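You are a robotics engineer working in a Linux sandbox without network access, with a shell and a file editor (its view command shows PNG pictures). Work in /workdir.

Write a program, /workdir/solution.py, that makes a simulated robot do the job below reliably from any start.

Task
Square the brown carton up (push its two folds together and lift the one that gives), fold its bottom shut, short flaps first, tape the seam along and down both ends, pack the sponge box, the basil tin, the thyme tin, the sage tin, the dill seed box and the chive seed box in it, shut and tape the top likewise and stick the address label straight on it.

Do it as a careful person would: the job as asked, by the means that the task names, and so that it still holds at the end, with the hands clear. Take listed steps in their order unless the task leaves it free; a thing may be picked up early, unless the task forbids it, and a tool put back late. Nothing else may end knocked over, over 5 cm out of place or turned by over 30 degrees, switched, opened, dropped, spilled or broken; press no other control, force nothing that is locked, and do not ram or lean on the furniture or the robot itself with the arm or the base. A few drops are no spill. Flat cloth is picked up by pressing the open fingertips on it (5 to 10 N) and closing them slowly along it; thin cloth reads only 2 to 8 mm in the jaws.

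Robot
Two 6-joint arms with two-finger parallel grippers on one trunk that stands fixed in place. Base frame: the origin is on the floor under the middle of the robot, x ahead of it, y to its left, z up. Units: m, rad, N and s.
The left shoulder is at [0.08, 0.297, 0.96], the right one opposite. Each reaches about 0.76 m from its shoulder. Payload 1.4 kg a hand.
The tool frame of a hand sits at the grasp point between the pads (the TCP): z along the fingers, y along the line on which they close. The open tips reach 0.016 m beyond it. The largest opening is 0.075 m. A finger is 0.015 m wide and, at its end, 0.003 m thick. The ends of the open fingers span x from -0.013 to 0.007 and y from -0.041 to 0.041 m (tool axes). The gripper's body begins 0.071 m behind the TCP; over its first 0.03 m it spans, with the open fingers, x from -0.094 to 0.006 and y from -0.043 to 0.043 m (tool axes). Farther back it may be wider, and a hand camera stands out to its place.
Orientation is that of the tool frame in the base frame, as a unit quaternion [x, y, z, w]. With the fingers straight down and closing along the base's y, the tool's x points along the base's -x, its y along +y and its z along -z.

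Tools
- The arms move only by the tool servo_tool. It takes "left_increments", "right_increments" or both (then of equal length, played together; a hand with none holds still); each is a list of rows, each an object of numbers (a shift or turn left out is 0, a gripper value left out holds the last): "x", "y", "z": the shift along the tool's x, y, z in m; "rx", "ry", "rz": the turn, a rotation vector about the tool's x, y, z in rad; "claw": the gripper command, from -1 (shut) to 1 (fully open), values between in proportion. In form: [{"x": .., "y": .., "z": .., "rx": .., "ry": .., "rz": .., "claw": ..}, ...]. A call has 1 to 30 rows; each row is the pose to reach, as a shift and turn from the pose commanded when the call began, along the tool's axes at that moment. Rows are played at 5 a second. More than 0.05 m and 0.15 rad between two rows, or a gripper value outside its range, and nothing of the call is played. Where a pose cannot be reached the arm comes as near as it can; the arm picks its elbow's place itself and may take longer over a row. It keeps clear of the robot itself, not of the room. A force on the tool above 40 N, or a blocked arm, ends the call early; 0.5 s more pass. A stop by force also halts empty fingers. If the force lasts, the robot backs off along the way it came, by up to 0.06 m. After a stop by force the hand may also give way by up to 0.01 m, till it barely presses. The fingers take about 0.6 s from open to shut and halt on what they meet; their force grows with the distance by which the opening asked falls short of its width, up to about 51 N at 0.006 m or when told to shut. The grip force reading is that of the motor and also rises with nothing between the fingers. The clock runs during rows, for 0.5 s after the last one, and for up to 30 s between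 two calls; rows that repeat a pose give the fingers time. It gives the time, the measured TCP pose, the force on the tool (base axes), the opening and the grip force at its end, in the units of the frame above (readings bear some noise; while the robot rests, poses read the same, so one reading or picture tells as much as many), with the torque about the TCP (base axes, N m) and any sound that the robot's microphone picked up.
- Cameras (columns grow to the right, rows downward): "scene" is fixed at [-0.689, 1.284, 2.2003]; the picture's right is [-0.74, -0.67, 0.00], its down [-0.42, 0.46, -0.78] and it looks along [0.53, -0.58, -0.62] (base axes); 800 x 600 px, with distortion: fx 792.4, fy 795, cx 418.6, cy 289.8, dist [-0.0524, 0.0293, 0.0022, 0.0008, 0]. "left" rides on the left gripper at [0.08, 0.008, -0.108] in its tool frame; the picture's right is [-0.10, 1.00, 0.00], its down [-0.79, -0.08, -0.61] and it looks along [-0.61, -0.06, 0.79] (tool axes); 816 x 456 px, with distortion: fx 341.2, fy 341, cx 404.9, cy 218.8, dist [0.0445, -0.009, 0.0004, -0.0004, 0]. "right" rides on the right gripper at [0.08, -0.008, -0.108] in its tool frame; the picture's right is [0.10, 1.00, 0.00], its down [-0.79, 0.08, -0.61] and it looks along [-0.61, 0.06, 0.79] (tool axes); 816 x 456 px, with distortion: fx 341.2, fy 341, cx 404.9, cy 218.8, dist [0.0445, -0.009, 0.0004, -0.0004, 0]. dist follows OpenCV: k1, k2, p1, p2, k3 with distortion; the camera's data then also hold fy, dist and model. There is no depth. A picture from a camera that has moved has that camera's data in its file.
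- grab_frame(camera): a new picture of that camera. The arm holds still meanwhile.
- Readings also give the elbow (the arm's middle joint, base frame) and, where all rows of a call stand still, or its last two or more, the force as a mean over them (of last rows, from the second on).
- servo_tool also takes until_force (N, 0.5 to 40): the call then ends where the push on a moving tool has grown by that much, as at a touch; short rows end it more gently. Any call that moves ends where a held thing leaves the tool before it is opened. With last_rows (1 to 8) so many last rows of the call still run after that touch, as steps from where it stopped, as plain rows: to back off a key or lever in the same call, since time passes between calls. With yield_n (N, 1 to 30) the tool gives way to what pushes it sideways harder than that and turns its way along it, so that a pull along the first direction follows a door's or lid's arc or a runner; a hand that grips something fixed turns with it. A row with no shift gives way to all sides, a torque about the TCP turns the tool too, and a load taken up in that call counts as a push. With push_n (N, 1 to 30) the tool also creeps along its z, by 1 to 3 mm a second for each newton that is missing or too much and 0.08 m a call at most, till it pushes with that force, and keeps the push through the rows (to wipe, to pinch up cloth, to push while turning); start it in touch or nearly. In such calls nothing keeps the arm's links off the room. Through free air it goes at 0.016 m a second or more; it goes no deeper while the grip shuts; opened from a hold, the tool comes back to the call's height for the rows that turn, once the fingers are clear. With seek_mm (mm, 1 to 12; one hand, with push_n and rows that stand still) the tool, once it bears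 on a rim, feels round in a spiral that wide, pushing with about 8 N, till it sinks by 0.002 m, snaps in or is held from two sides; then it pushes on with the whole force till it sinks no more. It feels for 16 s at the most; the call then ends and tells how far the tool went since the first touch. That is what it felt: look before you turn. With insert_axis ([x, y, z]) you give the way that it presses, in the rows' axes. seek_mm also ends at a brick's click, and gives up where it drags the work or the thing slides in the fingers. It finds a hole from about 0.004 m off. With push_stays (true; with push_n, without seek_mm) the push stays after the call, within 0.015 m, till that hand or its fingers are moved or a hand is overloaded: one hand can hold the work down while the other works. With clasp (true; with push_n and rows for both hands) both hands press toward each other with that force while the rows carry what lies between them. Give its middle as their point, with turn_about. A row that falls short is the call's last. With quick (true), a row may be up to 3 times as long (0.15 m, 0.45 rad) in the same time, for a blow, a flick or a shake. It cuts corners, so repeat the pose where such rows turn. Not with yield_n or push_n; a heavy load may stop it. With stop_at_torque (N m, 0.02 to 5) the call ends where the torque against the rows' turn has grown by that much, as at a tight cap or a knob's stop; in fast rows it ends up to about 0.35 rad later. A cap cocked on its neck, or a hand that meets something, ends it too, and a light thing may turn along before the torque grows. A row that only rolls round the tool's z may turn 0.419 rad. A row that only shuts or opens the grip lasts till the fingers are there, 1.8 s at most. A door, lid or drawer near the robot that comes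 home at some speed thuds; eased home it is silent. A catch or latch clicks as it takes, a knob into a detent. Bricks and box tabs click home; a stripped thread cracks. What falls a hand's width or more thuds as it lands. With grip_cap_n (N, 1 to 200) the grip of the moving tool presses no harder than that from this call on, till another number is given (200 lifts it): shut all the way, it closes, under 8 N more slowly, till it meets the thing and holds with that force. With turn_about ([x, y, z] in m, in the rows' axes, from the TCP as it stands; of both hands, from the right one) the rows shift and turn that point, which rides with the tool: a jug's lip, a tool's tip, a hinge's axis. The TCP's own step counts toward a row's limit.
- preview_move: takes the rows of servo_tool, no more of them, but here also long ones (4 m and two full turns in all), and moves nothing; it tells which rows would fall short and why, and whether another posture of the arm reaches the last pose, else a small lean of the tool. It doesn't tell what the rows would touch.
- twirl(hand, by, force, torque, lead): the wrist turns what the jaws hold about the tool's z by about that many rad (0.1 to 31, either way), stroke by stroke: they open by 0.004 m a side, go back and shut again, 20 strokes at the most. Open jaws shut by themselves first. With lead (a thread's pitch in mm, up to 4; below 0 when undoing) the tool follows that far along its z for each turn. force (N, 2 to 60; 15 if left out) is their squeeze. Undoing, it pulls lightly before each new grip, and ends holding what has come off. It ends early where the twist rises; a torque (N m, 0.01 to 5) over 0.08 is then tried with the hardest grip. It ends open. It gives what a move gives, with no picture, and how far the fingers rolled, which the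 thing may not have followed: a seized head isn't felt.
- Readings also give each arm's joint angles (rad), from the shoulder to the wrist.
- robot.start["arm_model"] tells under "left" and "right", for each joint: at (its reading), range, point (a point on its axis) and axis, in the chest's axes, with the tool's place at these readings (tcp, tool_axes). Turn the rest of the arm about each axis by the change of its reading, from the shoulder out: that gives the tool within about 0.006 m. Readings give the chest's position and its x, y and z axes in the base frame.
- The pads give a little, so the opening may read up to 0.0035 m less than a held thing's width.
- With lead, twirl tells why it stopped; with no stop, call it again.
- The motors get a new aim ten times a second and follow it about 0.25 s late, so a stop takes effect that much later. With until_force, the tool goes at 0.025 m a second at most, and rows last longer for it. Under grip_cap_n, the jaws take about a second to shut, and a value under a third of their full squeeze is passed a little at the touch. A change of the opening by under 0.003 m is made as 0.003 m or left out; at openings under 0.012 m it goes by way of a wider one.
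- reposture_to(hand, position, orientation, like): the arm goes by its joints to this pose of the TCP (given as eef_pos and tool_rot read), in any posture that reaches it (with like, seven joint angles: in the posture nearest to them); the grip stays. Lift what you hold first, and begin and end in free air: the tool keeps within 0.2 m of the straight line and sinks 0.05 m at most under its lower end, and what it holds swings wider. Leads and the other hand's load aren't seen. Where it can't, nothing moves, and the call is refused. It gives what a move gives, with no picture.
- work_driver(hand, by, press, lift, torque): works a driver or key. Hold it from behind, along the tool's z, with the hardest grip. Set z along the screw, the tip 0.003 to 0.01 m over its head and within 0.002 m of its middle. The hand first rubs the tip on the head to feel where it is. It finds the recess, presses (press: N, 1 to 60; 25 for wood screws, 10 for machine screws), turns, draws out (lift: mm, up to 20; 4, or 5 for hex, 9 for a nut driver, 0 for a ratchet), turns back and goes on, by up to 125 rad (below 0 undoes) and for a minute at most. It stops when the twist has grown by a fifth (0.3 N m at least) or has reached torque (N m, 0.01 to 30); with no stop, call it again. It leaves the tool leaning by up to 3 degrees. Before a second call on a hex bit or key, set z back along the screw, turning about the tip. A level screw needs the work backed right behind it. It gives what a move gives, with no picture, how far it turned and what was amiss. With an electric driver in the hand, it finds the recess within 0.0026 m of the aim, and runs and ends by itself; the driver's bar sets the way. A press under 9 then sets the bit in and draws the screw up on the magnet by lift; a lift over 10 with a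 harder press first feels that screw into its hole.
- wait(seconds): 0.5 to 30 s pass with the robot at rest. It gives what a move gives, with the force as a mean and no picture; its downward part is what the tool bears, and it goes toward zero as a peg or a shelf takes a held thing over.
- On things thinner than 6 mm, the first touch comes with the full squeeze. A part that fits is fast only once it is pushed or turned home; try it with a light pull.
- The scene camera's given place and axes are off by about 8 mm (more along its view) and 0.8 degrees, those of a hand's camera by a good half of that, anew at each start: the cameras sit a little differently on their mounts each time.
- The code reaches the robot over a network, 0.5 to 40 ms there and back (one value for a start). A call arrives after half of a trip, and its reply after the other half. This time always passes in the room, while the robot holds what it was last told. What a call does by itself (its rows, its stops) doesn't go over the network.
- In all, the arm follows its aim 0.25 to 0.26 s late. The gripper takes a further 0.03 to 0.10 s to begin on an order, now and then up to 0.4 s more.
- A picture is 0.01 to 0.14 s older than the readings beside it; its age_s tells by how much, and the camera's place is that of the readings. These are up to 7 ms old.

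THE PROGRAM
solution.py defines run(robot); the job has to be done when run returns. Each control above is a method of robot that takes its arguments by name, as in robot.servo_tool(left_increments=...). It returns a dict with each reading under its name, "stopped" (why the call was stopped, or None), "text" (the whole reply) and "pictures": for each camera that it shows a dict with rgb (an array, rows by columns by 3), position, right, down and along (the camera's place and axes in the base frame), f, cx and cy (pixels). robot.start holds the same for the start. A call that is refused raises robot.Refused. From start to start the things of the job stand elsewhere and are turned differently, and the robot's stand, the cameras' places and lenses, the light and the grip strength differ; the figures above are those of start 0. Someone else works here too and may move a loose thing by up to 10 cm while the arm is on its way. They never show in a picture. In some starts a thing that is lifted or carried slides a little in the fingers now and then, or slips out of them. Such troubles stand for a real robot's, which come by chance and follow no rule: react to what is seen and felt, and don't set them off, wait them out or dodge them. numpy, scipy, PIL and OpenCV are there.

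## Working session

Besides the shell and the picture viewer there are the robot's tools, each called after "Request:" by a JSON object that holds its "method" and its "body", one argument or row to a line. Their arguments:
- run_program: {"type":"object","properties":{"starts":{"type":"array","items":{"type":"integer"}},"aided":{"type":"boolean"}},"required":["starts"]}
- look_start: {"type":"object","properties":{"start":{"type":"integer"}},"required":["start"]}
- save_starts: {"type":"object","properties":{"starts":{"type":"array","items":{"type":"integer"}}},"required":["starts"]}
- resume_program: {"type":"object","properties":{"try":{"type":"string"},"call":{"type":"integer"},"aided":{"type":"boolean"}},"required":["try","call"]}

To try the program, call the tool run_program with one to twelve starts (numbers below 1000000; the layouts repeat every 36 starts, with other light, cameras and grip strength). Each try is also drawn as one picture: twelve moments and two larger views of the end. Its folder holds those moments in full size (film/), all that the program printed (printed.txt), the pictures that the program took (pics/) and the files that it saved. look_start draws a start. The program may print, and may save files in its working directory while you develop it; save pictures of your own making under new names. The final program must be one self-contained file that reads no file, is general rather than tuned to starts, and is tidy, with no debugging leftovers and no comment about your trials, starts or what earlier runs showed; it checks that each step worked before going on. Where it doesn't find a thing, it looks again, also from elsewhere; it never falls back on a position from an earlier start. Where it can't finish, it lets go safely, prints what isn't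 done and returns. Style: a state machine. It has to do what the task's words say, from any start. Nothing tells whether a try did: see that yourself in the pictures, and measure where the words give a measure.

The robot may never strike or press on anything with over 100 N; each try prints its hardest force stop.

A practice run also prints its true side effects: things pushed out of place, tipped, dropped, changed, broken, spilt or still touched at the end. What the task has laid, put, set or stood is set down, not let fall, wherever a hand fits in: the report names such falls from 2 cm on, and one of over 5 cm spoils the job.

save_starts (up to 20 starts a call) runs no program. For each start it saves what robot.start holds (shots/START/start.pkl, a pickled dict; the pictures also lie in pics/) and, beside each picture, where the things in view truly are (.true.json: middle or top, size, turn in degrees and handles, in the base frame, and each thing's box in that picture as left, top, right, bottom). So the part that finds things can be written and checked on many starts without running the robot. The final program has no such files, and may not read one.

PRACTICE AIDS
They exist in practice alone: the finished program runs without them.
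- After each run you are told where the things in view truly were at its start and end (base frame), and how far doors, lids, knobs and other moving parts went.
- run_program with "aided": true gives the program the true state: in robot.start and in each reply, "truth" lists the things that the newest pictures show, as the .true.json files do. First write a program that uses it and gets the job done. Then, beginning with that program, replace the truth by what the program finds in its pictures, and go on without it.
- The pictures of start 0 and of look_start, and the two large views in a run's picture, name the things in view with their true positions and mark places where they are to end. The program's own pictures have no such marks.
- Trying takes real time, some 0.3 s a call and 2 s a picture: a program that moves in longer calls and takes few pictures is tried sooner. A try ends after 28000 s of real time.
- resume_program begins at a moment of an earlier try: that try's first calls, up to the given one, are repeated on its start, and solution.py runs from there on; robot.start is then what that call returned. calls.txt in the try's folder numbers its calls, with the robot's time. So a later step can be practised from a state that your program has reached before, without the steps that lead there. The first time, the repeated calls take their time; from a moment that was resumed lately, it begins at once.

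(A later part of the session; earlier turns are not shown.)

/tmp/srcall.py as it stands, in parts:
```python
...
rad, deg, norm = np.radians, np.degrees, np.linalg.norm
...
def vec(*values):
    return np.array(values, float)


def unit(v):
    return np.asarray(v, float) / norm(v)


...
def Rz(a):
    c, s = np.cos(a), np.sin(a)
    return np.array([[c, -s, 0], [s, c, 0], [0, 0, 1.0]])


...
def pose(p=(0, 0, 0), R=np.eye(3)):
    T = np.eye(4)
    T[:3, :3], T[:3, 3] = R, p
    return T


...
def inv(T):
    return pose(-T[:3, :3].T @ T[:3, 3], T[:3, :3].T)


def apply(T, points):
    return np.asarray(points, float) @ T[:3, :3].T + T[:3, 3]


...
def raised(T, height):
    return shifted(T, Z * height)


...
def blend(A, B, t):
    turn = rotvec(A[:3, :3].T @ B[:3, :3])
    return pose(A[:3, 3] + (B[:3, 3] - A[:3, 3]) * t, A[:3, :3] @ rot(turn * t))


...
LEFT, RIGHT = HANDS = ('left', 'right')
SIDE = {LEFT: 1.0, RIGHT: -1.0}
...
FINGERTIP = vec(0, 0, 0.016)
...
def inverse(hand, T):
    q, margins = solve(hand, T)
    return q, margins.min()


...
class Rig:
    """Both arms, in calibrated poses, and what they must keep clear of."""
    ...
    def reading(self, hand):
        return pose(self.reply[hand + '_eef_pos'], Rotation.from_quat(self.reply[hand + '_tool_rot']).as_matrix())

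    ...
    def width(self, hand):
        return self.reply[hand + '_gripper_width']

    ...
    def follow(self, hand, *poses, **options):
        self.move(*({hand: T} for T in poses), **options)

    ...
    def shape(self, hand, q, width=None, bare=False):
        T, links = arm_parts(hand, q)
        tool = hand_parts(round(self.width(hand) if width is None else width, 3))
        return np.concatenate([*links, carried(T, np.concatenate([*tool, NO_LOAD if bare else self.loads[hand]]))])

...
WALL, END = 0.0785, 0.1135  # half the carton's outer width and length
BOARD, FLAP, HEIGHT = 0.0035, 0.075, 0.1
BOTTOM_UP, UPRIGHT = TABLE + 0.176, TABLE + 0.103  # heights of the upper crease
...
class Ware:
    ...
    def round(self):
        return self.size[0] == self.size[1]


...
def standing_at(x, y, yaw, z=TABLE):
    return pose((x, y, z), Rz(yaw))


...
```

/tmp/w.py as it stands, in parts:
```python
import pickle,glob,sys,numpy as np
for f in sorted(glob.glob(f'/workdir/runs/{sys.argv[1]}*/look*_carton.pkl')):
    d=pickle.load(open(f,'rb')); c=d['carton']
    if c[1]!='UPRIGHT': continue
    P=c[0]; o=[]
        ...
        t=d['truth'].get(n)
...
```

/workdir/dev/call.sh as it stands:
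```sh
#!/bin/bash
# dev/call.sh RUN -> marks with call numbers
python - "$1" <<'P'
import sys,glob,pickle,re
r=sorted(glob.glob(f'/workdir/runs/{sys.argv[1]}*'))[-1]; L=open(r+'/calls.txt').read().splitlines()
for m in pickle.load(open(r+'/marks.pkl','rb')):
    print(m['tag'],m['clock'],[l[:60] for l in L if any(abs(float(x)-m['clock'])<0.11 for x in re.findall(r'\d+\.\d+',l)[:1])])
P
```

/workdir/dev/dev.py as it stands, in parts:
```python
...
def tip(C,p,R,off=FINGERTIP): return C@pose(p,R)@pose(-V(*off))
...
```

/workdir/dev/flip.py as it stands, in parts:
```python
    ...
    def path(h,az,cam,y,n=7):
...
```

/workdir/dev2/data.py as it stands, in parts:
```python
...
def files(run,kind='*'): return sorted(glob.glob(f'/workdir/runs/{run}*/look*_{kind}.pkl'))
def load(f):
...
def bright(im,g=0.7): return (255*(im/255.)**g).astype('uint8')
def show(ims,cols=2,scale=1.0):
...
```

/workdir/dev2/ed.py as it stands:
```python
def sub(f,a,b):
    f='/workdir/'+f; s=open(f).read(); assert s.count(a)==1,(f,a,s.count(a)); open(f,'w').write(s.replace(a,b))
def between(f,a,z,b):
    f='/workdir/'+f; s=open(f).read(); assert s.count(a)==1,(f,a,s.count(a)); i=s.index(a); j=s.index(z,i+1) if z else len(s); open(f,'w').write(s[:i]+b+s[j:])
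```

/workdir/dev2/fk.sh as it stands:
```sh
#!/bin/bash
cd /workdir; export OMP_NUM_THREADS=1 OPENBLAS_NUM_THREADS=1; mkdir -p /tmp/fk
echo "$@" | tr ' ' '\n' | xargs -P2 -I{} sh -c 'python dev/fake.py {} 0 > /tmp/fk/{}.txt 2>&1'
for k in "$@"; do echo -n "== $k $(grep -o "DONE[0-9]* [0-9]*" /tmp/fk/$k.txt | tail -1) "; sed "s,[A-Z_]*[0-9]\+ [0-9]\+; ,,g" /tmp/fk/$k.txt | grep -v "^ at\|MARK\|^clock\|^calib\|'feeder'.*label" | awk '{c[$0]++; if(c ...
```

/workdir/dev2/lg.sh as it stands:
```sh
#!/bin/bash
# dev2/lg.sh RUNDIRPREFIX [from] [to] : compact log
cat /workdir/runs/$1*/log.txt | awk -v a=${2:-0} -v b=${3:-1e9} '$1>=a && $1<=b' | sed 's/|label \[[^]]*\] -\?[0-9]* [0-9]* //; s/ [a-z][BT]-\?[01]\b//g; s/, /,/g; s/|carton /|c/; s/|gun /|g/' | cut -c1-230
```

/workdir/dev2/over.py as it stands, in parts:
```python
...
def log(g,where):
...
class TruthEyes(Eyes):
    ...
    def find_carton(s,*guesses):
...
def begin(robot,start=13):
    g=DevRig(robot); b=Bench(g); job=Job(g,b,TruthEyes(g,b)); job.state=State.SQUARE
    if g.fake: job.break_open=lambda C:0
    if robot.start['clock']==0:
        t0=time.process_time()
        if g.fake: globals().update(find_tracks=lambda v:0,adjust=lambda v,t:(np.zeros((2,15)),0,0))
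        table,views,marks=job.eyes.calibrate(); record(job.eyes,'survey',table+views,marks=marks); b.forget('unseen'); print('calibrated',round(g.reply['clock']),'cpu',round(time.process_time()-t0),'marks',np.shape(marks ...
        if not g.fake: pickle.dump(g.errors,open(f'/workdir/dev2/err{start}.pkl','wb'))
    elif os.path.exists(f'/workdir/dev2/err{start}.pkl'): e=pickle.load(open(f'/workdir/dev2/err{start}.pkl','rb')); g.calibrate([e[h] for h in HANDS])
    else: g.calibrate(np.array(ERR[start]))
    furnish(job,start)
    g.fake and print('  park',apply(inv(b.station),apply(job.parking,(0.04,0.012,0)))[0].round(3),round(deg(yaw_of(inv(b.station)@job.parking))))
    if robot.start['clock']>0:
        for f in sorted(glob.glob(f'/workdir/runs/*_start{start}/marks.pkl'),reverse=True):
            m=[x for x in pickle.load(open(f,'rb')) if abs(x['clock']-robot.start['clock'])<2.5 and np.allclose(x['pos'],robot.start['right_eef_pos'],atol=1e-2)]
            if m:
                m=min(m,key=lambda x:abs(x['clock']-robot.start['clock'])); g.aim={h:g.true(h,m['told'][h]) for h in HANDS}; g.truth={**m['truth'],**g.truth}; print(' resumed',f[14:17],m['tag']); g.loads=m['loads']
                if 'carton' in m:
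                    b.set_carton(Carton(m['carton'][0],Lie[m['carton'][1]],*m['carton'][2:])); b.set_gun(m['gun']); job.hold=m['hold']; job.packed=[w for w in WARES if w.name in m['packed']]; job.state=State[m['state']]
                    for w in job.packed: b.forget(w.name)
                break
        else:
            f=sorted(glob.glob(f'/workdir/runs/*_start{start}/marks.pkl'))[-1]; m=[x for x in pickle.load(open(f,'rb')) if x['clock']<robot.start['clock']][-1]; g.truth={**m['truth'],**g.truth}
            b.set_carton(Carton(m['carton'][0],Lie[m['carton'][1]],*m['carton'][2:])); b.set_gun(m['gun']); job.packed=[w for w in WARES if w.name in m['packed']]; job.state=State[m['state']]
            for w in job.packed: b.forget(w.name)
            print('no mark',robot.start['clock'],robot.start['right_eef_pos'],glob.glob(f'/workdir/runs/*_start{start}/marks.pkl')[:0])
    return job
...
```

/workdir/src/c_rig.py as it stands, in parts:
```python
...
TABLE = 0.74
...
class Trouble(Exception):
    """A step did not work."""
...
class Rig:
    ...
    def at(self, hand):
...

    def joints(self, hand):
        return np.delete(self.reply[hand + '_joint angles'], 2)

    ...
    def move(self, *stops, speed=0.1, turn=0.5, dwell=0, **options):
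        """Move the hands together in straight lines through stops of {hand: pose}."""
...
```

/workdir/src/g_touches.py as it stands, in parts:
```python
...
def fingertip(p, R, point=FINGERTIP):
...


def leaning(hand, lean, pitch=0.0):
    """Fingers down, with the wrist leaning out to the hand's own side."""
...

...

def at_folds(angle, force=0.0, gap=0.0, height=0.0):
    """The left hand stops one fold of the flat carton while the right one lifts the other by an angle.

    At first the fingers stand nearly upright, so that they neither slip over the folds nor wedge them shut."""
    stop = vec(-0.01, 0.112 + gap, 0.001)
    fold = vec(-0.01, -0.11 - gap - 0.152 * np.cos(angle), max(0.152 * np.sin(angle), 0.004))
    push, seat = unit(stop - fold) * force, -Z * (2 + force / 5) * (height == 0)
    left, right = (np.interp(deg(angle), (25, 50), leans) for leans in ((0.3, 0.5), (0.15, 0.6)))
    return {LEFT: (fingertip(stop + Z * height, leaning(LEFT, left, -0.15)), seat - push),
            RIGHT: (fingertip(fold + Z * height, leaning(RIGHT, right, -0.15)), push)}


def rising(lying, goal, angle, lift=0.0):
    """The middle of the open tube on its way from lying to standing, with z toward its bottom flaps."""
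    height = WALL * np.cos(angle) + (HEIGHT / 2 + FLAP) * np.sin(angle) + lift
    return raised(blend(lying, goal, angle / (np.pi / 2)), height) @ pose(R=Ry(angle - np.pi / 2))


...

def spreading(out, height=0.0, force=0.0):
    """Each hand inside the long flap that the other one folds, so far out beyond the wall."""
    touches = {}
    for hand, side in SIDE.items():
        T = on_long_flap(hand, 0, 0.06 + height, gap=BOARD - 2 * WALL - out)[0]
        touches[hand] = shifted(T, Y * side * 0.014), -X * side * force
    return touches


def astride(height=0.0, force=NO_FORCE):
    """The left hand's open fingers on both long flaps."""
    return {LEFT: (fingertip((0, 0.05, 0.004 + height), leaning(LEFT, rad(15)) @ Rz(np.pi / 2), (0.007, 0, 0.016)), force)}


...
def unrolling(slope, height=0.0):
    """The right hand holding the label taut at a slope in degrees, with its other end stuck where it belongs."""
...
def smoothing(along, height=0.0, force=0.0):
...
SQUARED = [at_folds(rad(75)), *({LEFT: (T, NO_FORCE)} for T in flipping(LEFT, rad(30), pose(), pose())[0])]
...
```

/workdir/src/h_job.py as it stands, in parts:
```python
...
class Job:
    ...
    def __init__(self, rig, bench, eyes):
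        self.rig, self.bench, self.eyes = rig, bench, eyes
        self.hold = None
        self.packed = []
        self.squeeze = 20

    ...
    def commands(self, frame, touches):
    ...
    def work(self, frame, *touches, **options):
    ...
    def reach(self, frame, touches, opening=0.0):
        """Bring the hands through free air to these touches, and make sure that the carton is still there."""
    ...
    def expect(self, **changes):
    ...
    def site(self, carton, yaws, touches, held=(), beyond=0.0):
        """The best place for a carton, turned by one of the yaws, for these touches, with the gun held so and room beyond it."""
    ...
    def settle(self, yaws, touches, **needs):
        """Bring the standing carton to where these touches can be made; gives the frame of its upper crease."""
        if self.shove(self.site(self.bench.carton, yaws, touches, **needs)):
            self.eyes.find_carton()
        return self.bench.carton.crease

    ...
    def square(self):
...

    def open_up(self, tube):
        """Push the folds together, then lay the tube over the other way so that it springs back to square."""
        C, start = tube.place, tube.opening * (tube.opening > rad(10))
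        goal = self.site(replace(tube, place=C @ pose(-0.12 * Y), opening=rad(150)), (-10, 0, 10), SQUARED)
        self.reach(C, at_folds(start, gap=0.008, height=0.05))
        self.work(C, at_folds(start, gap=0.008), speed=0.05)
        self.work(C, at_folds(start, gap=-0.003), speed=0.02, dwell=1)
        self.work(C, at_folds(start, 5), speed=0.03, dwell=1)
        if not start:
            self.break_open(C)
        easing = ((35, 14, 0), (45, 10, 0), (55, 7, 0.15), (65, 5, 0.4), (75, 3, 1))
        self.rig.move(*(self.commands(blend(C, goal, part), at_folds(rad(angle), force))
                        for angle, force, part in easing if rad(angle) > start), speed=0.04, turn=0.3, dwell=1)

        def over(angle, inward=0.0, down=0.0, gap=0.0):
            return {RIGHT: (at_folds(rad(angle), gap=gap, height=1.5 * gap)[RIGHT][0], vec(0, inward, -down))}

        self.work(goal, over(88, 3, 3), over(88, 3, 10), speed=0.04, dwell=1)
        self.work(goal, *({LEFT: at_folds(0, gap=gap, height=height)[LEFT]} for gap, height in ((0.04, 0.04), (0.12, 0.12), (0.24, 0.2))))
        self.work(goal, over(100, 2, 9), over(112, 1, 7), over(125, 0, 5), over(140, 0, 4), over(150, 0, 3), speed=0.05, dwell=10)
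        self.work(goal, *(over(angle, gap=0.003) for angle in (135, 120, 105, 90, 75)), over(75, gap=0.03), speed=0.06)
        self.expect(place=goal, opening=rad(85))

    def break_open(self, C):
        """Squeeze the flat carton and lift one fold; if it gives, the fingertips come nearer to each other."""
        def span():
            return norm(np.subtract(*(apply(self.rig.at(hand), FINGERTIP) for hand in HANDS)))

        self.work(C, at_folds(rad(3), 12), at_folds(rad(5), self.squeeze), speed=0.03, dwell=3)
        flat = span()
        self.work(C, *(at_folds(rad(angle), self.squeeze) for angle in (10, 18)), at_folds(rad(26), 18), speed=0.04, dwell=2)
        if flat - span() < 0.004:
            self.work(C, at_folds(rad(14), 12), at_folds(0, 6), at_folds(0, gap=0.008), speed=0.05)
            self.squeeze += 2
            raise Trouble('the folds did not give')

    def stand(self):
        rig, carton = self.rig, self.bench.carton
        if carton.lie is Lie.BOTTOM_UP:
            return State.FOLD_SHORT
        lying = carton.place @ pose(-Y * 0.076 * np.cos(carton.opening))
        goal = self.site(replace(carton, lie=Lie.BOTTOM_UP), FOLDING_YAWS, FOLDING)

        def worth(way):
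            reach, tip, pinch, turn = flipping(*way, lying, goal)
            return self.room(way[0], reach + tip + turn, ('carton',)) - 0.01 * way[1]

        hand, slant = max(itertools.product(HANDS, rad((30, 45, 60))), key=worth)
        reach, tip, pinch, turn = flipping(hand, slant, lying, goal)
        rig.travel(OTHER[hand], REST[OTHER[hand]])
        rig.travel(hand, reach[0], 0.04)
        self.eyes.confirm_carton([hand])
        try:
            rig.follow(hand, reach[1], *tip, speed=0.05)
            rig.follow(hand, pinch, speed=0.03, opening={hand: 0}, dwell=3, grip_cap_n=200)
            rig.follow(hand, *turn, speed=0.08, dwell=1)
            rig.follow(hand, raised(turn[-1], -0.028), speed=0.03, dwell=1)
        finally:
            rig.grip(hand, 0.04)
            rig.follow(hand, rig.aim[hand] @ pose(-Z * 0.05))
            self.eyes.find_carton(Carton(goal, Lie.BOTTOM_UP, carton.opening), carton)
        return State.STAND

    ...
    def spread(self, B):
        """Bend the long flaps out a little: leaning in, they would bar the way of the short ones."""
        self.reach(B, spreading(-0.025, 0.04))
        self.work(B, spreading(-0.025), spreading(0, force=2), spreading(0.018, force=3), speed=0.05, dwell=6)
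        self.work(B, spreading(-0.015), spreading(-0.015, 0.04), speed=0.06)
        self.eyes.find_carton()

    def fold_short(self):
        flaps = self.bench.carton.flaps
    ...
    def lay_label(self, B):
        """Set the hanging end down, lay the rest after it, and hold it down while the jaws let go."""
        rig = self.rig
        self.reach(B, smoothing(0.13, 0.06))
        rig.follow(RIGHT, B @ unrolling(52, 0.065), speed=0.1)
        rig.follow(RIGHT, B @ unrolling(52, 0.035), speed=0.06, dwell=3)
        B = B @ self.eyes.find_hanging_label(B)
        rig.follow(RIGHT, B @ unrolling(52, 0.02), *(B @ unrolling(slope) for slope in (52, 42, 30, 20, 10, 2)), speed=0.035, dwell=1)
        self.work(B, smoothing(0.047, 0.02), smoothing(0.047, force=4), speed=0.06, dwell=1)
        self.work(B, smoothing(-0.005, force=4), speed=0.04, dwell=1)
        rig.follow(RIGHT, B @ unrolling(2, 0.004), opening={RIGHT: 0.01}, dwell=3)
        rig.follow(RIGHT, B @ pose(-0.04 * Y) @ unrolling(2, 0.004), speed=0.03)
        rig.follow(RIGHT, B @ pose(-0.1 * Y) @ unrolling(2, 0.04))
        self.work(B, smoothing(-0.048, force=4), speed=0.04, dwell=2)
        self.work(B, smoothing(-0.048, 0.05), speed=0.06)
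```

```bash
cd /workdir; python - <<'E'
import sys; sys.path.insert(0,'dev2')
from ed import *
between('src/g_touches.py','def at_folds(','def rising','''def at_folds(angle, force=0.0, gap=0.0, height=0.0):
    """The left hand stops one fold of the flat carton while the right one lifts the other by an angle.

    At first the fingers stand nearly upright and push level with the creases, or they would slip over the folds or wedge them shut."""
    stop = vec(-0.01, 0.112 + gap, 0.001)
    fold = vec(-0.01, -0.11 - gap - 0.152 * np.cos(angle), 0.152 * np.sin(max(angle, rad(2))) + 0.0017)
    push, seat = unit(stop - fold) * force, -Z * (2.5 + force / 5) * (height == 0)
    left, right = (np.interp(deg(angle), (25, 50), leans) for leans in ((0.3, 0.5), (0.15, 0.6)))
    return {LEFT: (fingertip(stop + Z * height, leaning(LEFT, left, -0.15)), seat - push),
            RIGHT: (fingertip(fold + Z * height, leaning(RIGHT, right, -0.15)), push)}


''')
between('src/h_job.py','    def open_up(','    def stand(','''    def open_up(self, tube):
        """Push the folds together, then lay the tube over the other way so that it springs back to square."""
        rig, C, start = self.rig, tube.place, tube.opening * (tube.opening > rad(10))
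        goal = self.site(replace(tube, place=C @ pose(-0.12 * Y), opening=rad(150)), (-10, 0, 10), SQUARED)
        self.reach(C, at_folds(0, gap=0.012, height=0.05))
        self.work(C, {hand: (raised(T, -T[2, 3] - T[2, 2] * FINGERTIP[2]), -3 * Z) for hand, (T, _) in at_folds(0, gap=0.012).items()},
                  speed=0.04, dwell=2)
        table = {hand: rig.tip(hand)[2] - TABLE - 0.0007 for hand in HANDS}

        def folds(angle, force=0.0, gap=0.0):
            return {hand: (raised(T, table[hand]), push) for hand, (T, push) in at_folds(angle, force, gap).items()}

        self.work(C, folds(start, gap=0.004), speed=0.04, dwell=1)
        table[RIGHT] += 0.7 * (apply(C @ folds(start)[RIGHT][0], FINGERTIP) - rig.tip(RIGHT))[2]
        self.work(C, folds(start, gap=-0.003), folds(start, 3, -0.003), folds(start, 7), speed=0.025, dwell=1)
        if not start:
            self.break_open(C, folds)
        easing = ((35, 14, 0), (45, 10, 0), (55, 7, 0.15), (65, 5, 0.4), (75, 3, 1))
        rig.move(*(self.commands(blend(C, goal, part), at_folds(rad(angle), force))
                   for angle, force, part in easing if rad(angle) > start), speed=0.04, turn=0.3, dwell=1)

        def over(angle, inward=0.0, down=0.0, gap=0.0):
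            return {RIGHT: (at_folds(rad(angle), gap=gap, height=1.5 * gap - 0.002)[RIGHT][0], vec(0, inward, -down))}

        self.work(goal, over(88, 3, 3), over(88, 3, 10), speed=0.04, dwell=1)
        self.work(goal, *({LEFT: at_folds(0, gap=gap, height=height)[LEFT]} for gap, height in ((0.04, 0.04), (0.12, 0.12), (0.24, 0.2))))
        self.work(goal, over(100, 2, 9), over(112, 1, 7), over(125, 0, 5), over(140, 0, 4), over(150, 0, 3), speed=0.05, dwell=10)
        self.work(goal, *(over(angle, gap=0.003) for angle in (135, 120, 105, 90, 75)), over(75, gap=0.03), speed=0.06)
        self.expect(place=goal, opening=rad(85))

    def break_open(self, C, folds):
        """Squeeze the flat carton and lift one fold; if it gives, the fingertips come a little nearer to each other."""
        def span():
            return norm(self.rig.tip(LEFT) - self.rig.tip(RIGHT))

        self.work(C, folds(rad(3), 11), folds(rad(6), self.squeeze), speed=0.03, dwell=3)
        flat = span()
        if flat > 0.335:
            self.work(C, *(folds(rad(angle), self.squeeze) for angle in (11, 18)), folds(rad(26), 17), speed=0.04, dwell=2)
        if not 0.004 < flat - span() < 0.03:
            self.work(C, folds(rad(8), 11), folds(rad(3), 6), folds(0), at_folds(0, gap=0.012, height=0.01), speed=0.04)
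            self.squeeze += 2 * (flat > 0.335)
            raise Trouble('the folds did not give')

''')
sub('src/h_job.py','self.squeeze = 20','self.squeeze = 17')
sub('src/c_rig.py','''    def joints(self, hand):''','''    def tip(self, hand):
        return apply(self.at(hand), FINGERTIP)

    def joints(self, hand):''')
E
dev2/mk.sh dev2/x2.py; dev2/fk.sh 19 18; python /tmp/w.py 088_start3 2>&1 | tail -8;  dev2/lg.sh 088_start16 1400 1440 | sed 's/ [a-z][BTW]-\?[0-9]\+//g' | cut -c1-170
```

```text
== 19    park -0.12 60;Traceback (most recent call last):;  File "/workdir/dev/fake.py", line 34, in <module>;    os.makedirs('/tmp/fake',exist_ok=True); os.chdir('/tmp/fake'); t=time.time(); r=Fake(sys.argv[1],sys.argv[2]); S.run(r); print('clock',r.clock,'cpu',time.time()-t);                                                                                                                   ~~~~~^^^;  File "/workdir/solution
== 18    park -0.12 50;Traceback (most recent call last):;  File "/workdir/dev/fake.py", line 34, in <module>;    os.makedirs('/tmp/fake',exist_ok=True); os.chdir('/tmp/fake'); t=time.time(); r=Fake(sys.argv[1],sys.argv[2]); S.run(r); print('clock',r.clock,'cpu',time.time()-t);                                                                                                                   ~~~~~^^^;  File "/workdir/solution
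look060 1165 [0.389 0.009] 25 spo*[-38, 12, 27]t3 bas*[49, 21, 22]t5 thy*[50, -32, 23]t6 sag*[-36, -69, 32]t90 dil*[49, -7, 51]t2 chi*[43, -3, 75]t2
look062 1203 [0.389 0.009] 25 spo*[-38, 12, 27]t3 bas*[49, 21, 22]t5 thy*[50, -32, 23]t6 sag*[-36, -76, 32]t90 dil*[49, -7, 51]t2 chi*[43, -3, 75]t2
look064 1241 [0.389 0.009] 25 spo*[-38, 11, 27]t3 bas*[49, 20, 22]t5 thy*[50, -32, 23]t6 sag*[-38, -94, 32]t90 dil*[49, -8, 51]t2 chi*[42, -4, 75]t2
look067 1306 [0.396 0.013] 24 spo*[-39, 11, 27]t3 bas*[48, 21, 22]t5 thy*[50, -31, 23]t6 sag*[-34, -92, 32]t90 dil*[50, -7, 51]t2 chi*[42, -3, 75]t2
look069 1333 [0.43  0.006] 48 spo*[-37, 12, 27]t3 bas*[49, 21, 22]t5 thy*[50, -32, 23]t6 sag*[-36, -92, 32]t90 dil*[50, -8, 51]t2 chi*[42, -3, 75]t2
look074 1444 [0.292 0.241] 10 spo*[-38, 6, 26]t3 bas*[49, 13, 21]t5 thy*[50, -38, 23]t2 sag*[-51, -93, 32]t90 dil*[51, -20, 50]t2 chi*[44, -16, 74]t2
look078 1495 [0.351 0.073] 1 spo*[-38, 7, 27]t3 bas*[49, 14, 21]t4 thy*[50, -37, 23]t2 sag*[-49, -91, 32]t90 dil*[51, -20, 50]t2 chi*[45, -16, 74]t2
look082 1564 [ 0.351 -0.015] 3 spo*[-39, 6, 27]t3 bas*[49, 13, 21]t4 thy*[49, -37, 23]t2 sag*[-50, -93, 32]t90 dil*[50, -21, 50]t2 chi*[43, -17, 74]t2
1400.1 lay_label:1797 |c[0.506,0.077,0.792] -79 90 l[371,180,904]F[1,0,-1]w0 r[483,-400,973]F[1,-1,-2]w0
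1405.1 lay_label:1798 |c[0.506,0.077,0.792] -79 90 l[371,180,903]F[2,0,1]w0 r[396,43,989]F[-6,-2,-2]w0
1406.8 lay_label:1799 |c[0.506,0.077,0.792] -79 90 l[371,180,903]F[0,0,0]w0 r[392,42,958]F[1,0,2]w0
1411.6 lay_label:1801 |c[0.506,0.077,0.792] -79 90 l[371,180,903]F[0,0,0]w0 r[402,11,860]F[0,0,2]w0
1414.5 lay_label:1802 |c[0.506,0.077,0.792] -79 90 l[385,104,842]F[0,3,9]w0 r[402,11,860]F[0,0,2]w0
1416.7 lay_label:1803 |c[0.508,0.062,0.792] -79 90 l[385,85,838]F[-1,24,28]w0 r[401,4,854]F[1,-6,3]w0
1418.5 lay_label:1804 |c[0.509,0.056,0.792] -78 90 l[390,59,842]F[-1,6,12]w0 r[402,6,858]F[4,-4,0]w10
1421.9 lay_label:1805 |c[0.511,0.044,0.792] -76 90 l[391,53,844]F[1,0,1]w0 r[411,-27,862]F[4,2,0]w10
1423.3 lay_label:1806 |c[0.511,0.044,0.792] -76 90 l[391,53,843]F[-1,0,2]w0 r[421,-87,898]F[-5,0,-1]w10
1425.4 lay_label:1807 |c[0.512,0.039,0.792] -75 90 l[396,12,843]F[-4,2,1]w0 r[422,-87,899]F[-2,0,0]w10
1427.3 lay_label:1808 |c[0.512,0.039,0.792] -75 90 l[402,5,900]F[1,0,0]w0 r[422,-87,899]F[-3,0,-1]w10
1432.6 look:1088 |c[0.512,0.039,0.792] -75 90 l[342,192,937]F[0,0,1]w75 r[422,-87,899]F[-1,1,0]w10
1436.0 look:1088 |c[0.512,0.039,0.792] -75 90 l[342,192,937]F[-1,0,2]w75 r[375,-84,938]F[0,0,0]w75
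```

```bash
cd /workdir; tail -3 /tmp/fk/19.txt; python /tmp/w.py 088_start3 2>&1 | head -8; python /tmp/w.py 088_start16 2>&1 | sed -n '1,7p;$p'; dev2/lg.sh 088_start3 940 1000 | sed 's/ [a-z][BTW]-\?[0-9]\+//g; s/|g\[[^]]*\] -\?[0-9]* [0-9]* //; s/ r\[.*//' | cut -c1-150; cat /tmp/w.py
```

```text
    self.break_open(C, folds)
    ~~~~~~~~~~~~~~~^^^^^^^^^^
TypeError: begin.<locals>.<lambda>() takes 1 positional argument but 2 were given
look034 758 [ 0.425 -0.022] 7
look036 791 [ 0.445 -0.037] 43
look038 821 [0.37  0.045] -3
look041 874 [0.37  0.045] -3 spo*[-39, 17, 27]t4
look044 930 [0.37  0.045] -3 spo*[-39, 17, 27]t4 bas*[47, 23, 22]t6
look047 974 [0.37  0.045] -3 spo*[-39, 16, 27]t4 bas*[47, 23, 22]t6 thy*[47, -29, 22]t7
look050 1014 [0.37  0.045] -3 spo*[-39, 16, 27]t4 bas*[47, 23, 22]t6 thy*[47, -29, 22]t7 sag*[-43, 1, 63]t4
look053 1056 [0.37  0.045] -3 spo*[-39, 16, 27]t4 bas*[47, 23, 22]t6 thy*[47, -29, 22]t7 sag*[-43, 1, 63]t4 dil*[48, -4, 51]t1
look030 713 [0.41  0.039] -5
look032 741 [0.41  0.042] 8
look034 774 [0.426 0.032] 44
look036 803 [0.387 0.06 ] -3
look039 858 [0.385 0.061] -3 spo*[-36, 7, 27]t3
look042 912 [0.387 0.06 ] -3 spo*[-37, 8, 28]t3 bas*[48, 32, 23]t7
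look045 952 [0.387 0.06 ] -3 spo*[-37, 8, 28]t3 bas*[49, 33, 23]t7 thy*[48, -30, 23]t8
look074 1436 [0.439 0.016] 15 spo*[-39, 7, 27]t3 bas*[48, 28, 22]t6 thy*[48, -26, 22]t6 sag*[-45, -4, 63]t3 dil*[48, 0, 51]t0 chi*[41, 1, 75]t0
941.3 pick:1740 |c[0.446,0.039,0.792] -93 90 l[497,369,766]F[0,0,1]w49
942.4 pick:1745 |c[0.446,0.039,0.792] -93 90 l[496,370,824]F[1,-1,-2]w49
949.3 stow:1762 |c[0.446,0.039,0.792] -93 90 l[369,67,963]F[-1,1,1]w49
951.7 stow:1764 |c[0.446,0.039,0.792] -93 90 l[372,67,837]F[0,0,1]w49
955.2 stow:1765 |c[0.446,0.039,0.792] -93 90 l[405,13,777]F[-2,2,0]w49
957.0 stow:1767 |c[0.446,0.039,0.792] -93 90 l[406,12,778]F[0,1,1]w58
959.9 stow:1769 |c[0.446,0.039,0.792] -93 90 l[371,66,835]F[-5,5,0]w58
962.1 stow:1775 |c[0.446,0.039,0.792] -93 90 l[372,68,960]F[-2,2,-3]w58
972.0 look:1088 |c[0.446,0.039,0.792] -93 90 l[298,186,971]F[-2,-1,0]w75
973.6 look:1088 |c[0.446,0.039,0.792] -93 90 l[298,186,971]F[-2,-2,0]w75
977.9 pick:1735 |c[0.446,0.039,0.792] -93 90 l[383,373,825]F[-6,0,0]w72
980.3 pick:1735 |c[0.446,0.039,0.792] -93 90 l[493,283,825]F[-7,-1,-1]w72
982.3 pick:1739 |c[0.446,0.039,0.792] -93 90 l[494,284,768]F[-1,0,1]w72
985.4 pick:1740 |c[0.446,0.039,0.792] -93 90 l[495,283,767]F[-5,-1,0]w49
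986.6 pick:1745 |c[0.446,0.039,0.792] -93 90 l[493,282,821]F[0,0,-3]w49
993.3 stow:1762 |c[0.446,0.039,0.792] -93 90 l[371,67,959]F[1,0,1]w49
995.7 stow:1764 |c[0.446,0.039,0.792] -93 90 l[370,67,831]F[-5,5,0]w49
997.9 stow:1765 |c[0.446,0.039,0.792] -93 90 l[329,48,817]F[5,-4,-1]w49
999.6 stow:1767 |c[0.446,0.039,0.792] -93 90 l[330,47,818]F[2,-1,0]w58
import pickle,glob,sys,numpy as np
for f in sorted(glob.glob(f'/workdir/runs/{sys.argv[1]}*/look*_carton.pkl')):
    d=pickle.load(open(f,'rb')); c=d['carton']
    if c[1]!='UPRIGHT': continue
    P=c[0]; o=[]
    for n in ('sponge box','basil tin','thyme tin','sage tin','dill seed box','chive seed box'):
        t=d['truth'].get(n)
        if t:
            p=P[:3,:3].T@(np.array(t['centre'])-P[:3,3])
            if abs(p[0])<0.08 and abs(p[1])<0.12: o.append(f"{n[:3]}{'*' if n in d['fresh'] else ''}{(p*1e3).round().astype(int).tolist()}t{t['tilt']}")
    print(f[-18:-11],round(d['clock']),P[:2,3].round(3),round(np.degrees(np.arctan2(P[1,0],P[0,0]))),*o)
```

```bash
cd /workdir; sed -i 's/job.break_open=lambda C:0/job.break_open=lambda *a:0/' dev2/over.py; python /tmp/w.py 088_start3 2>&1 | sed -n '9,11p'; ls runs/088_start3/look05[3-9]* runs/088_start3/look060*; dev2/lg.sh 088_start3 1097 1156 | sed 's/ [a-z][BW]-\?[0-9]\+//g; s/|g\[[^]]*\] -\?[0-9]* [0-9]* //;s/w0//g' | cut -c1-170; cat > /tmp/t.py <<'E'
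from data import *
ims=[]
for f in files('088_start3')[55:60]:
    d=load(f)
    if d['kind'] in('carton','confirm'): print(d['name'],d['kind'],d['clock'],d['truth']['sage tin']['centre'],'sage tin' in d['fresh']); ims+=[bright(v.rgb) for v in d['views']]
show(ims,4,0.4)
E
dev2/py /tmp/t.py
```

```text
look056 1097 [0.37  0.045] -3 spo*[-39, 16, 27]t4 bas*[47, 23, 22]t6 thy*[47, -29, 22]t7 sag*[-43, 1, 63]t4 dil*[48, -4, 51]t1 chi*[40, 0, 75]t1
look058 1126 [0.39  0.012] 24 spo*[-39, 10, 27]t3 bas*[47, 20, 22]t5 thy*[49, -32, 23]t5 sag*[-35, -66, 32]t90 dil*[50, -7, 51]t2 chi*[41, -4, 75]t2
look060 1165 [0.389 0.009] 25 spo*[-38, 12, 27]t3 bas*[49, 21, 22]t5 thy*[50, -32, 23]t6 sag*[-36, -69, 32]t90 dil*[49, -7, 51]t2 chi*[43, -3, 75]t2
runs/088_start3/look053_carton.pkl
runs/088_start3/look054_ware.pkl
runs/088_start3/look055_ware.pkl
runs/088_start3/look056_carton.pkl
runs/088_start3/look057_confirm.pkl
runs/088_start3/look058_carton.pkl
runs/088_start3/look059_confirm.pkl
runs/088_start3/look060_carton.pkl
1097.0 look:1088 bT4 |c[0.446,0.039,0.792] -93 90 l[298,184,971]F[-2,-1,1]w75 r[297,-92,974]F[0,-1,1]w75
1101.3 spread:1531 bT4 |c[0.446,0.039,0.792] -93 90 l[328,63,942]F[1,0,1] r[297,-92,974]F[0,0,0]w75
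1109.7 spread:1531 bT4 |c[0.446,0.039,0.792] -93 90 l[328,63,942]F[0,1,0] r[421,32,950]F[1,0,2]
1113.8 spread:1532 bT-4 fT-4 lT-4 |c[0.46,0.041,0.792] -66 90 l[280,66,900]F[6,0,0] r[467,30,912]F[-6,-2,0]
1115.9 spread:1533 lT-2 |c[0.46,0.041,0.792] -66 90 l[318,64,939]F[-1,0,-3] r[431,32,947]F[-1,-2,-4]
1120.3 look:1088 lT-2 |c[0.46,0.041,0.792] -66 90 l[299,185,970]F[-1,-2,1]w75 r[431,32,948]F[0,-1,-2]
1126.5 look:1088 lT-2 |c[0.46,0.041,0.792] -66 90 l[299,186,970]F[0,-3,2]w75 r[260,-10,1002]F[0,-1,0]w75
1130.1 fold_short:1544 lT-2 |c[0.46,0.041,0.792] -66 90 l[301,128,893]F[4,0,2] r[260,-10,1002]F[0,0,0]w75
1137.5 fold_short:1544 lT-2 |c[0.46,0.041,0.792] -66 90 l[300,128,893]F[2,-1,0] r[420,-132,896]F[1,1,1]
1142.3 fold_short:1545 lT153 rT124 |c[0.459,0.04,0.792] -65 90 l[324,83,800]F[-2,-3,1] r[390,-70,809]F[0,10,16]
1154.4 fold_short:1547 lT93 rT75 |c[0.459,0.04,0.792] -65 90 l[327,74,896]F[1,0,-2] r[397,-80,897]F[1,0,-2]
088_3:056 carton 1097.0 [0.327, 0.048, 0.803] True
088_3:057 confirm 1109.7 [0.327, 0.048, 0.803] True
088_3:058 carton 1126.5 [0.385, -0.063, 0.772] True
088_3:059 confirm 1137.5 [0.385, -0.063, 0.772] True
088_3:060 carton 1165.4 [0.386, -0.068, 0.772] True
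```

View /tmp/m.png

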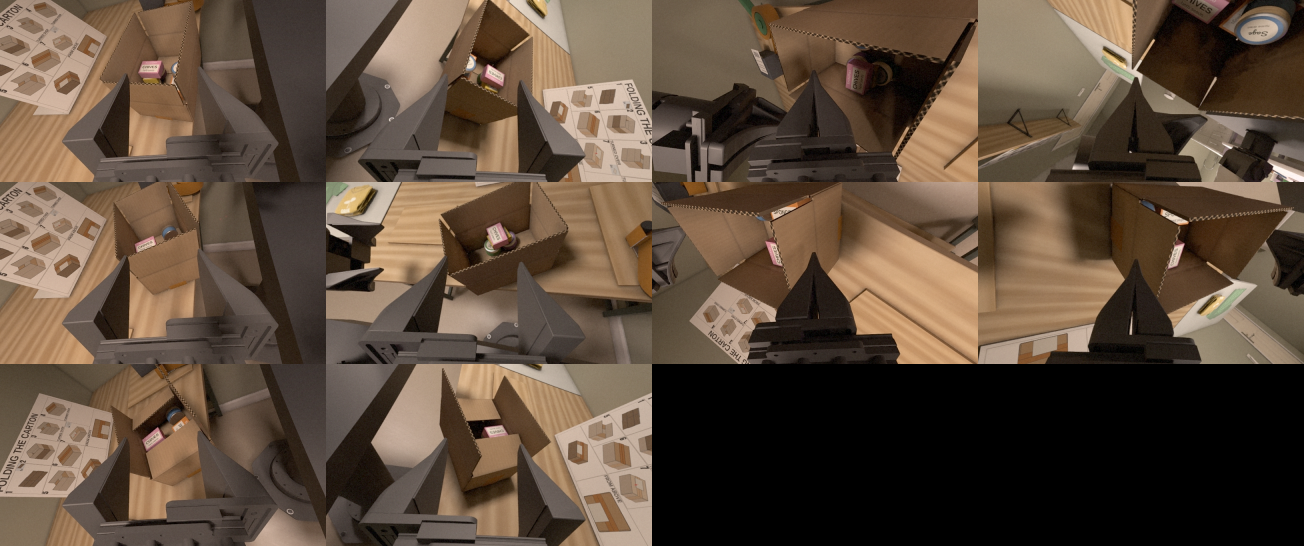

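```bash
cd /workdir; python - <<'E'
import sys; sys.path.insert(0,'dev2')
from ed import *
between('src/g_touches.py','def spreading(','def astride','''def spreading(out, height=0.0):
    """The fingertips inside the long flaps and so far out beyond the walls, in line so that they don't turn the carton."""
    turns = {LEFT: leaning(LEFT, rad(50), rad(6)), RIGHT: leaning(RIGHT, rad(45), -rad(25)) @ Rz(-np.pi / 2)}
    return {hand: (fingertip((-side * (WALL - BOARD + out), 0, 0.06 + height), turns[hand], (0.007, -side * 0.003, 0.016)), -X * side)
            for hand, side in SIDE.items()}


''')
between('src/h_job.py','        self.reach(B, spreading(-0.025, 0.04))','        self.eyes.find_carton()','''        self.reach(B, spreading(-0.025, 0.04))
        self.work(B, spreading(-0.025), speed=0.05)
        self.work(B, spreading(self.spread_by), speed=0.02, dwell=6)
        self.work(B, spreading(-0.02), spreading(-0.02, 0.04), speed=0.04)
        self.spread_by = min(self.spread_by + 0.002, 0.012)
''')
sub('src/h_job.py','        self.squeeze = 17\n','        self.squeeze, self.spread_by = 17, 0.005\n')
between('src/h_job.py','        self.work(B, smoothing(0.047, 0.02)',None,'''        self.dab(B, np.linspace(0.048, -0.005, 5))
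        rig.follow(RIGHT, B @ unrolling(2, 0.004), opening={RIGHT: 0.01}, dwell=3)
        rig.follow(RIGHT, B @ pose(-0.04 * Y) @ unrolling(2, 0.004), speed=0.03)
        rig.follow(RIGHT, B @ pose(-0.1 * Y) @ unrolling(2, 0.04))
        self.dab(B, np.linspace(-0.005, -0.05, 5))
        self.work(B, smoothing(-0.05, 0.05), speed=0.06)

    def dab(self, B, places):
        """Press the label down at these places along it; a stroke would drag the carton."""
        for along in places:
            self.work(B, shifted_touch, speed=0.06, dwell=2)
''')
sub('src/h_job.py','''        for along in places:
            self.work(B, shifted_touch, speed=0.06, dwell=2)
''','''        for before, along in zip(np.r_[places[0], places], places):
            self.work(B, smoothing(before, 0.008), smoothing(along, 0.008), smoothing(along, force=3.5), speed=0.06, dwell=2)
''')
E
cat > /tmp/t.py <<'E'
from data import *
class R: start=dict(**{h+'_eef_pos':[.3,.3*SIDE[h],1] for h in HANDS},**{h+'_tool_rot':[0,1,0,0] for h in HANDS},**{h+'_gripper_width':0 for h in HANDS})
g=Rig(R())
for z in (BOTTOM_UP,UPRIGHT):
  for x,y,yaw in ((.37,.045,-3),(.44,0,20),(.5,0,10)):
    B=standing_at(x,y,rad(yaw),z); o=[]
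    for t in (spreading(-0.025,.04),spreading(-0.025),spreading(0.008)):
        S={h:g.shape(h,inverse(h,B@T)[0],0.0) for h,(T,f) in t.items()}; L={h:apply(inv(B),S[h][:,:3]) for h in HANDS}
        o.append((round(between(S[LEFT],S[RIGHT])*1e3),[round(inverse(h,B@T)[1],2) for h,(T,f) in t.items()],[(L[h][L[h][:,2]<0.078][:,0].min().round(3),L[h][L[h][:,2]<0.078][:,0].max().round(3)) for h in HANDS if (L[h][:,2]<0.078).any()]))
    print(z,x,y,yaw,*[str(a).replace('np.float64','') for a in o])
E
dev2/py /tmp/t.py; dev/call.sh 088_start3 | tr '\n' ' '; dev/call.sh 088_start16 | tr '\n' ' '
```

```text
0.9159999999999999 0.37 0.045 -3 (13, [(0.51), (1.05)], []) (13, [(0.67), (1.2)], [((-0.05), (0.055)), ((0.024), (0.056))]) (13, [(0.69), (1.16)], [((-0.083), (0.022)), ((0.057), (0.089))])
0.9159999999999999 0.44 0 20 (13, [(0.91), (0.41)], []) (13, [(0.91), (0.63)], [((-0.05), (0.055)), ((0.024), (0.056))]) (13, [(0.94), (0.34)], [((-0.083), (0.022)), ((0.057), (0.089))])
0.9159999999999999 0.5 0 10 (13, [(0.5), (0.16)], []) (13, [(0.69), (0.36)], [((-0.05), (0.055)), ((0.024), (0.056))]) (13, [(0.79), (0.07)], [((-0.083), (0.022)), ((0.057), (0.089))])
0.843 0.37 0.045 -3 (13, [(0.68), (1.21)], []) (13, [(0.68), (1.11)], [((-0.05), (0.055)), ((0.024), (0.056))]) (13, [(0.69), (1.17)], [((-0.083), (0.022)), ((0.057), (0.089))])
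0.843 0.44 0 20 (13, [(0.91), (0.65)], []) (13, [(0.91), (0.65)], [((-0.05), (0.055)), ((0.024), (0.056))]) (13, [(0.94), (0.64)], [((-0.083), (0.022)), ((0.057), (0.089))])
0.843 0.5 0 10 (13, [(0.77), (0.51)], []) (13, [(0.77), (0.66)], [((-0.05), (0.055)), ((0.024), (0.056))]) (13, [(0.79), (0.35)], [((-0.083), (0.022)), ((0.057), (0.089))])
SQUARE0 156.4 ['100 156.4 s servo_tool'] STAND3 316.1 ['153 316.1 s servo_tool', '154 316.1 s grab_frame', '155 316.1 s grab_frame'] FOLD_SHORT5 358.6 ['167 358.6 s servo_tool', '168 358.7 s grab_frame', '169 358.7 s grab_frame'] FOLD_LONG7 425.3 ['190 425.3 s servo_tool', '191 425.4 s grab_frame', '192 425.4 s grab_frame'] TAPE9 489.9 ['212 489.9 s servo_tool', '213 489.9 s grab_frame', '214 490.0 s grab_frame'] TURN11 655.6 ['279 655.6 s servo_tool', '280 655.6 s grab_frame', '281 655.6 s grab_frame'] PACK14 758.0 ['316 758.0 s servo_tool', '317 758.0 s grab_frame', '318 758.0 s grab_frame'] FOLD_SHORT21 1097.0 ['453 1097.0 s servo_tool', '454 1097.0 s grab_frame', '455 1097.0 s grab_frame'] FOLD_LONG26 1240.7 ['499 1240.7 s servo_tool', '500 1240.8 s grab_frame', '501 1240.8 s grab_frame'] TAPE28 1305.5 ['521 1305.5 s servo_tool', '522 1305.5 s grab_frame', '523 1305.6 s grab_frame'] RETURN_GUN30 1444.2 ['573 1444.2 s servo_tool', '574 1444.2 s grab_frame', '575 1444.2 s grab_frame'] LABEL32 1463.9 ['584 1463.9 s servo_tool', '585 1464.0 s grab_frame'] DONE34 1563.9 ['623 1563.9 s servo_tool', '624 1563.9 s grab_frame', '625 1564.0 s grab_frame'] SQUARE0 154.8 ['100 154.8 s servo_tool'] STAND2 273.4 ['131 273.4 s servo_tool', '132 273.4 s grab_frame', '133 273.4 s grab_frame'] FOLD_SHORT4 315.0 ['145 315.0 s servo_tool', '146 315.0 s grab_frame', '147 315.0 s grab_frame'] FOLD_LONG6 374.9 ['167 374.9 s servo_tool', '168 374.9 s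 grab_frame', '169 374.9 s grab_frame'] TAPE8 439.8 ['189 439.8 s servo_tool', '190 439.8 s grab_frame', '191 439.8 s grab_frame'] TURN10 607.1 ['254 607.1 s servo_tool', '255 607.1 s grab_frame', '256 607.1 s grab_frame'] PACK13 712.9 ['293 712.9 s servo_tool', '294 712.9 s grab_frame', '295 712.9 s grab_frame'] FOLD_SHORT20 1066.6 ['443 1066.6 s servo_tool', '444 1066.6 s grab_frame', '445 1066.7 s grab_frame'] FOLD_LONG22 1103.1 ['454 1103.1 s servo_tool', '455 1103.1 s grab_frame', '456 1103.1 s grab_frame'] TAPE24 1164.6 ['475 1164.6 s servo_tool', '476 1164.6 s grab_frame', '477 1164.6 s grab_frame'] RETURN_GUN26 1312.3 ['530 1312.3 s servo_tool', '531 1312.3 s grab_frame', '532 1312.4 s grab_frame'] LABEL28 1333.0 ['541 1333.0 s servo_tool', '542 1333.0 s grab_frame'] DONE30 1436.0 ['584 1436.0 s servo_tool', '585 1436.0 s grab_frame', '586 1436.0 s grab_frame'] 
```

```bash
cd /workdir; sed -i 's/self.reach(B, spreading(-0.025, 0.04))/self.reach(B, spreading(-0.018, 0.04))/; s/self.work(B, spreading(-0.025), speed=0.05)/self.work(B, spreading(-0.018), speed=0.05)/; s/spreading(-0.02), spreading(-0.02, 0.04)/spreading(-0.015), spreading(-0.015, 0.04)/' src/h_job.py
cat > dev2/odd.py <<'E'
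"""lines of a run's log with high force, stops, or the carton moving where it should not"""
import sys,re,glob,numpy as np
MOVES=('drag','shove','swing','stand','open_up','break_open')
for f in sorted(glob.glob(f'/workdir/runs/{sys.argv[1]}*/log.txt')):
    last=None; out=[]
    for l in open(f):
        t,w=l.split()[:2]; m=re.search(r'\|carton \[(.*?)\] (-?\d+) (\d+)',l); F=[np.linalg.norm(eval(x)) for x in re.findall(r'F(\[.*?\])',l)]; s=''
        if max(F)>26: s+=' F%d/%d'%tuple(F)
        if 'STOP' in l or 'out of reach' in l: s+=' '+re.search(r'(STOP|out of reach).*',l).group(0)[:70]
        if m:
            c=np.array(eval(m.group(1))+(int(m.group(2)),int(m.group(3))))
            if last is not None and not w.startswith(MOVES):
                d=c-last
                if np.linalg.norm(d[:3])>0.011 or abs(d[3])>4 or abs(d[4])>3: s+=' moved %s'%(d*[1e3,1e3,1e3,1,1]).round().astype(int).tolist()
            last=c
        if s: out.append(f'{t} {w}{s}')
    print(f.split('/')[-2],'; '.join(out).replace(', ',','))
E
python dev2/odd.py 086;python dev2/odd.py 088_start16; python dev2/odd.py 088_start3
```

```text
086_start2 552.9 lay_tape:1402 moved [21,13,-2,1,1]; 734.0 spread:1264 moved [-35,15,0,8,0]; 1050.2 spread:1264 moved [-26,23,0,9,0]; 1077.5 spread:1264 moved [-20,6,0,5,0]; 1440.7 lay_label:1542 moved [9,-45,0,1,0]
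086_start3 299.5 open_up:1215 F3/27; 436.3 fold_flap:1307 moved [-14,3,0,-5,0]; 447.3 fold_flap:1309 moved [15,-2,0,4,0]; 598.5 tape:1369 STOP stopped in row 12 (right hand): the arm was blocked (forearm on s; 676.4 lay_tape:1402 moved [12,12,-2,0,0]; 849.9 look:832 moved [9,-14,0,-4,0]; 855.0 look:832 moved [-3,15,0,1,0]
086_start5 770.0 spread:1263 moved [-71,4,0,1,0]; 783.8 spread:1264 moved [-4,27,0,35,0]; 840.8 pack:1451 moved [9,93,0,-48,0]; 1145.0 spread:1263 moved [-19,-44,0,13,0]; 1517.0 lay_label:1542 moved [5,-36,0,3,0]
086_start7 257.7 open_up:1215 F3/27; 536.0 lay_tape:1402 moved [20,12,-1,1,0]; 543.7 lay_tape:1406 moved [-8,-9,0,0,-1]; 677.9 look:832 moved [0,12,0,1,0]; 694.1 spread:1264 moved [-7,33,0,36,0]; 1394.1 lay_label:1542 moved [5,-30,0,4,0]
088_start16 537.8 lay_tape:1662 moved [-8,6,5,0,-1]; 539.7 lay_tape:1663 moved [-53,48,-6,-8,1]; 554.2 lay_tape:1666 moved [-49,102,-4,-18,-1]; 566.2 lay_tape:1671 moved [-25,49,-1,-8,-1]; 568.2 lay_tape:1672 moved [-32,63,-9,-3,-4]; 573.8 lay_tape:1673 moved [-17,1,-16,-1,-9]; 712.9 look:1088 moved [2,11,0,1,0]; 757.8 spread:1532 moved [-7,31,-2,36,-1]; 1416.7 lay_label:1803 F36/6 moved [2,-15,0,0,0]; 1421.9 lay_label:1805 moved [2,-12,0,2,0]
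088_start3 302.1 open_up:1483 F4/26; 608.3 lay_tape:1668 moved [27,-3,0,2,1]; 616.1 lay_tape:1672 moved [-10,-10,0,0,-1]; 758.0 look:1088 moved [5,21,0,4,0]; 775.2 spread:1532 moved [2,28,0,36,0]; 1113.8 spread:1532 moved [14,2,0,27,0]; 1376.3 lay_tape:1662 moved [-13,10,0,-1,0]; 1378.2 lay_tape:1663 moved [-30,31,0,-5,0]; 1392.1 lay_tape:1666 moved [-23,52,0,-17,0]; 1404.2 lay_tape:1671 moved [-47,96,0,-15,0]; 1546.0 lay_label:1803 moved [-1,-47,0,1,0]; 1552.8 lay_label:1807 moved [1,-39,0,1,0]
```

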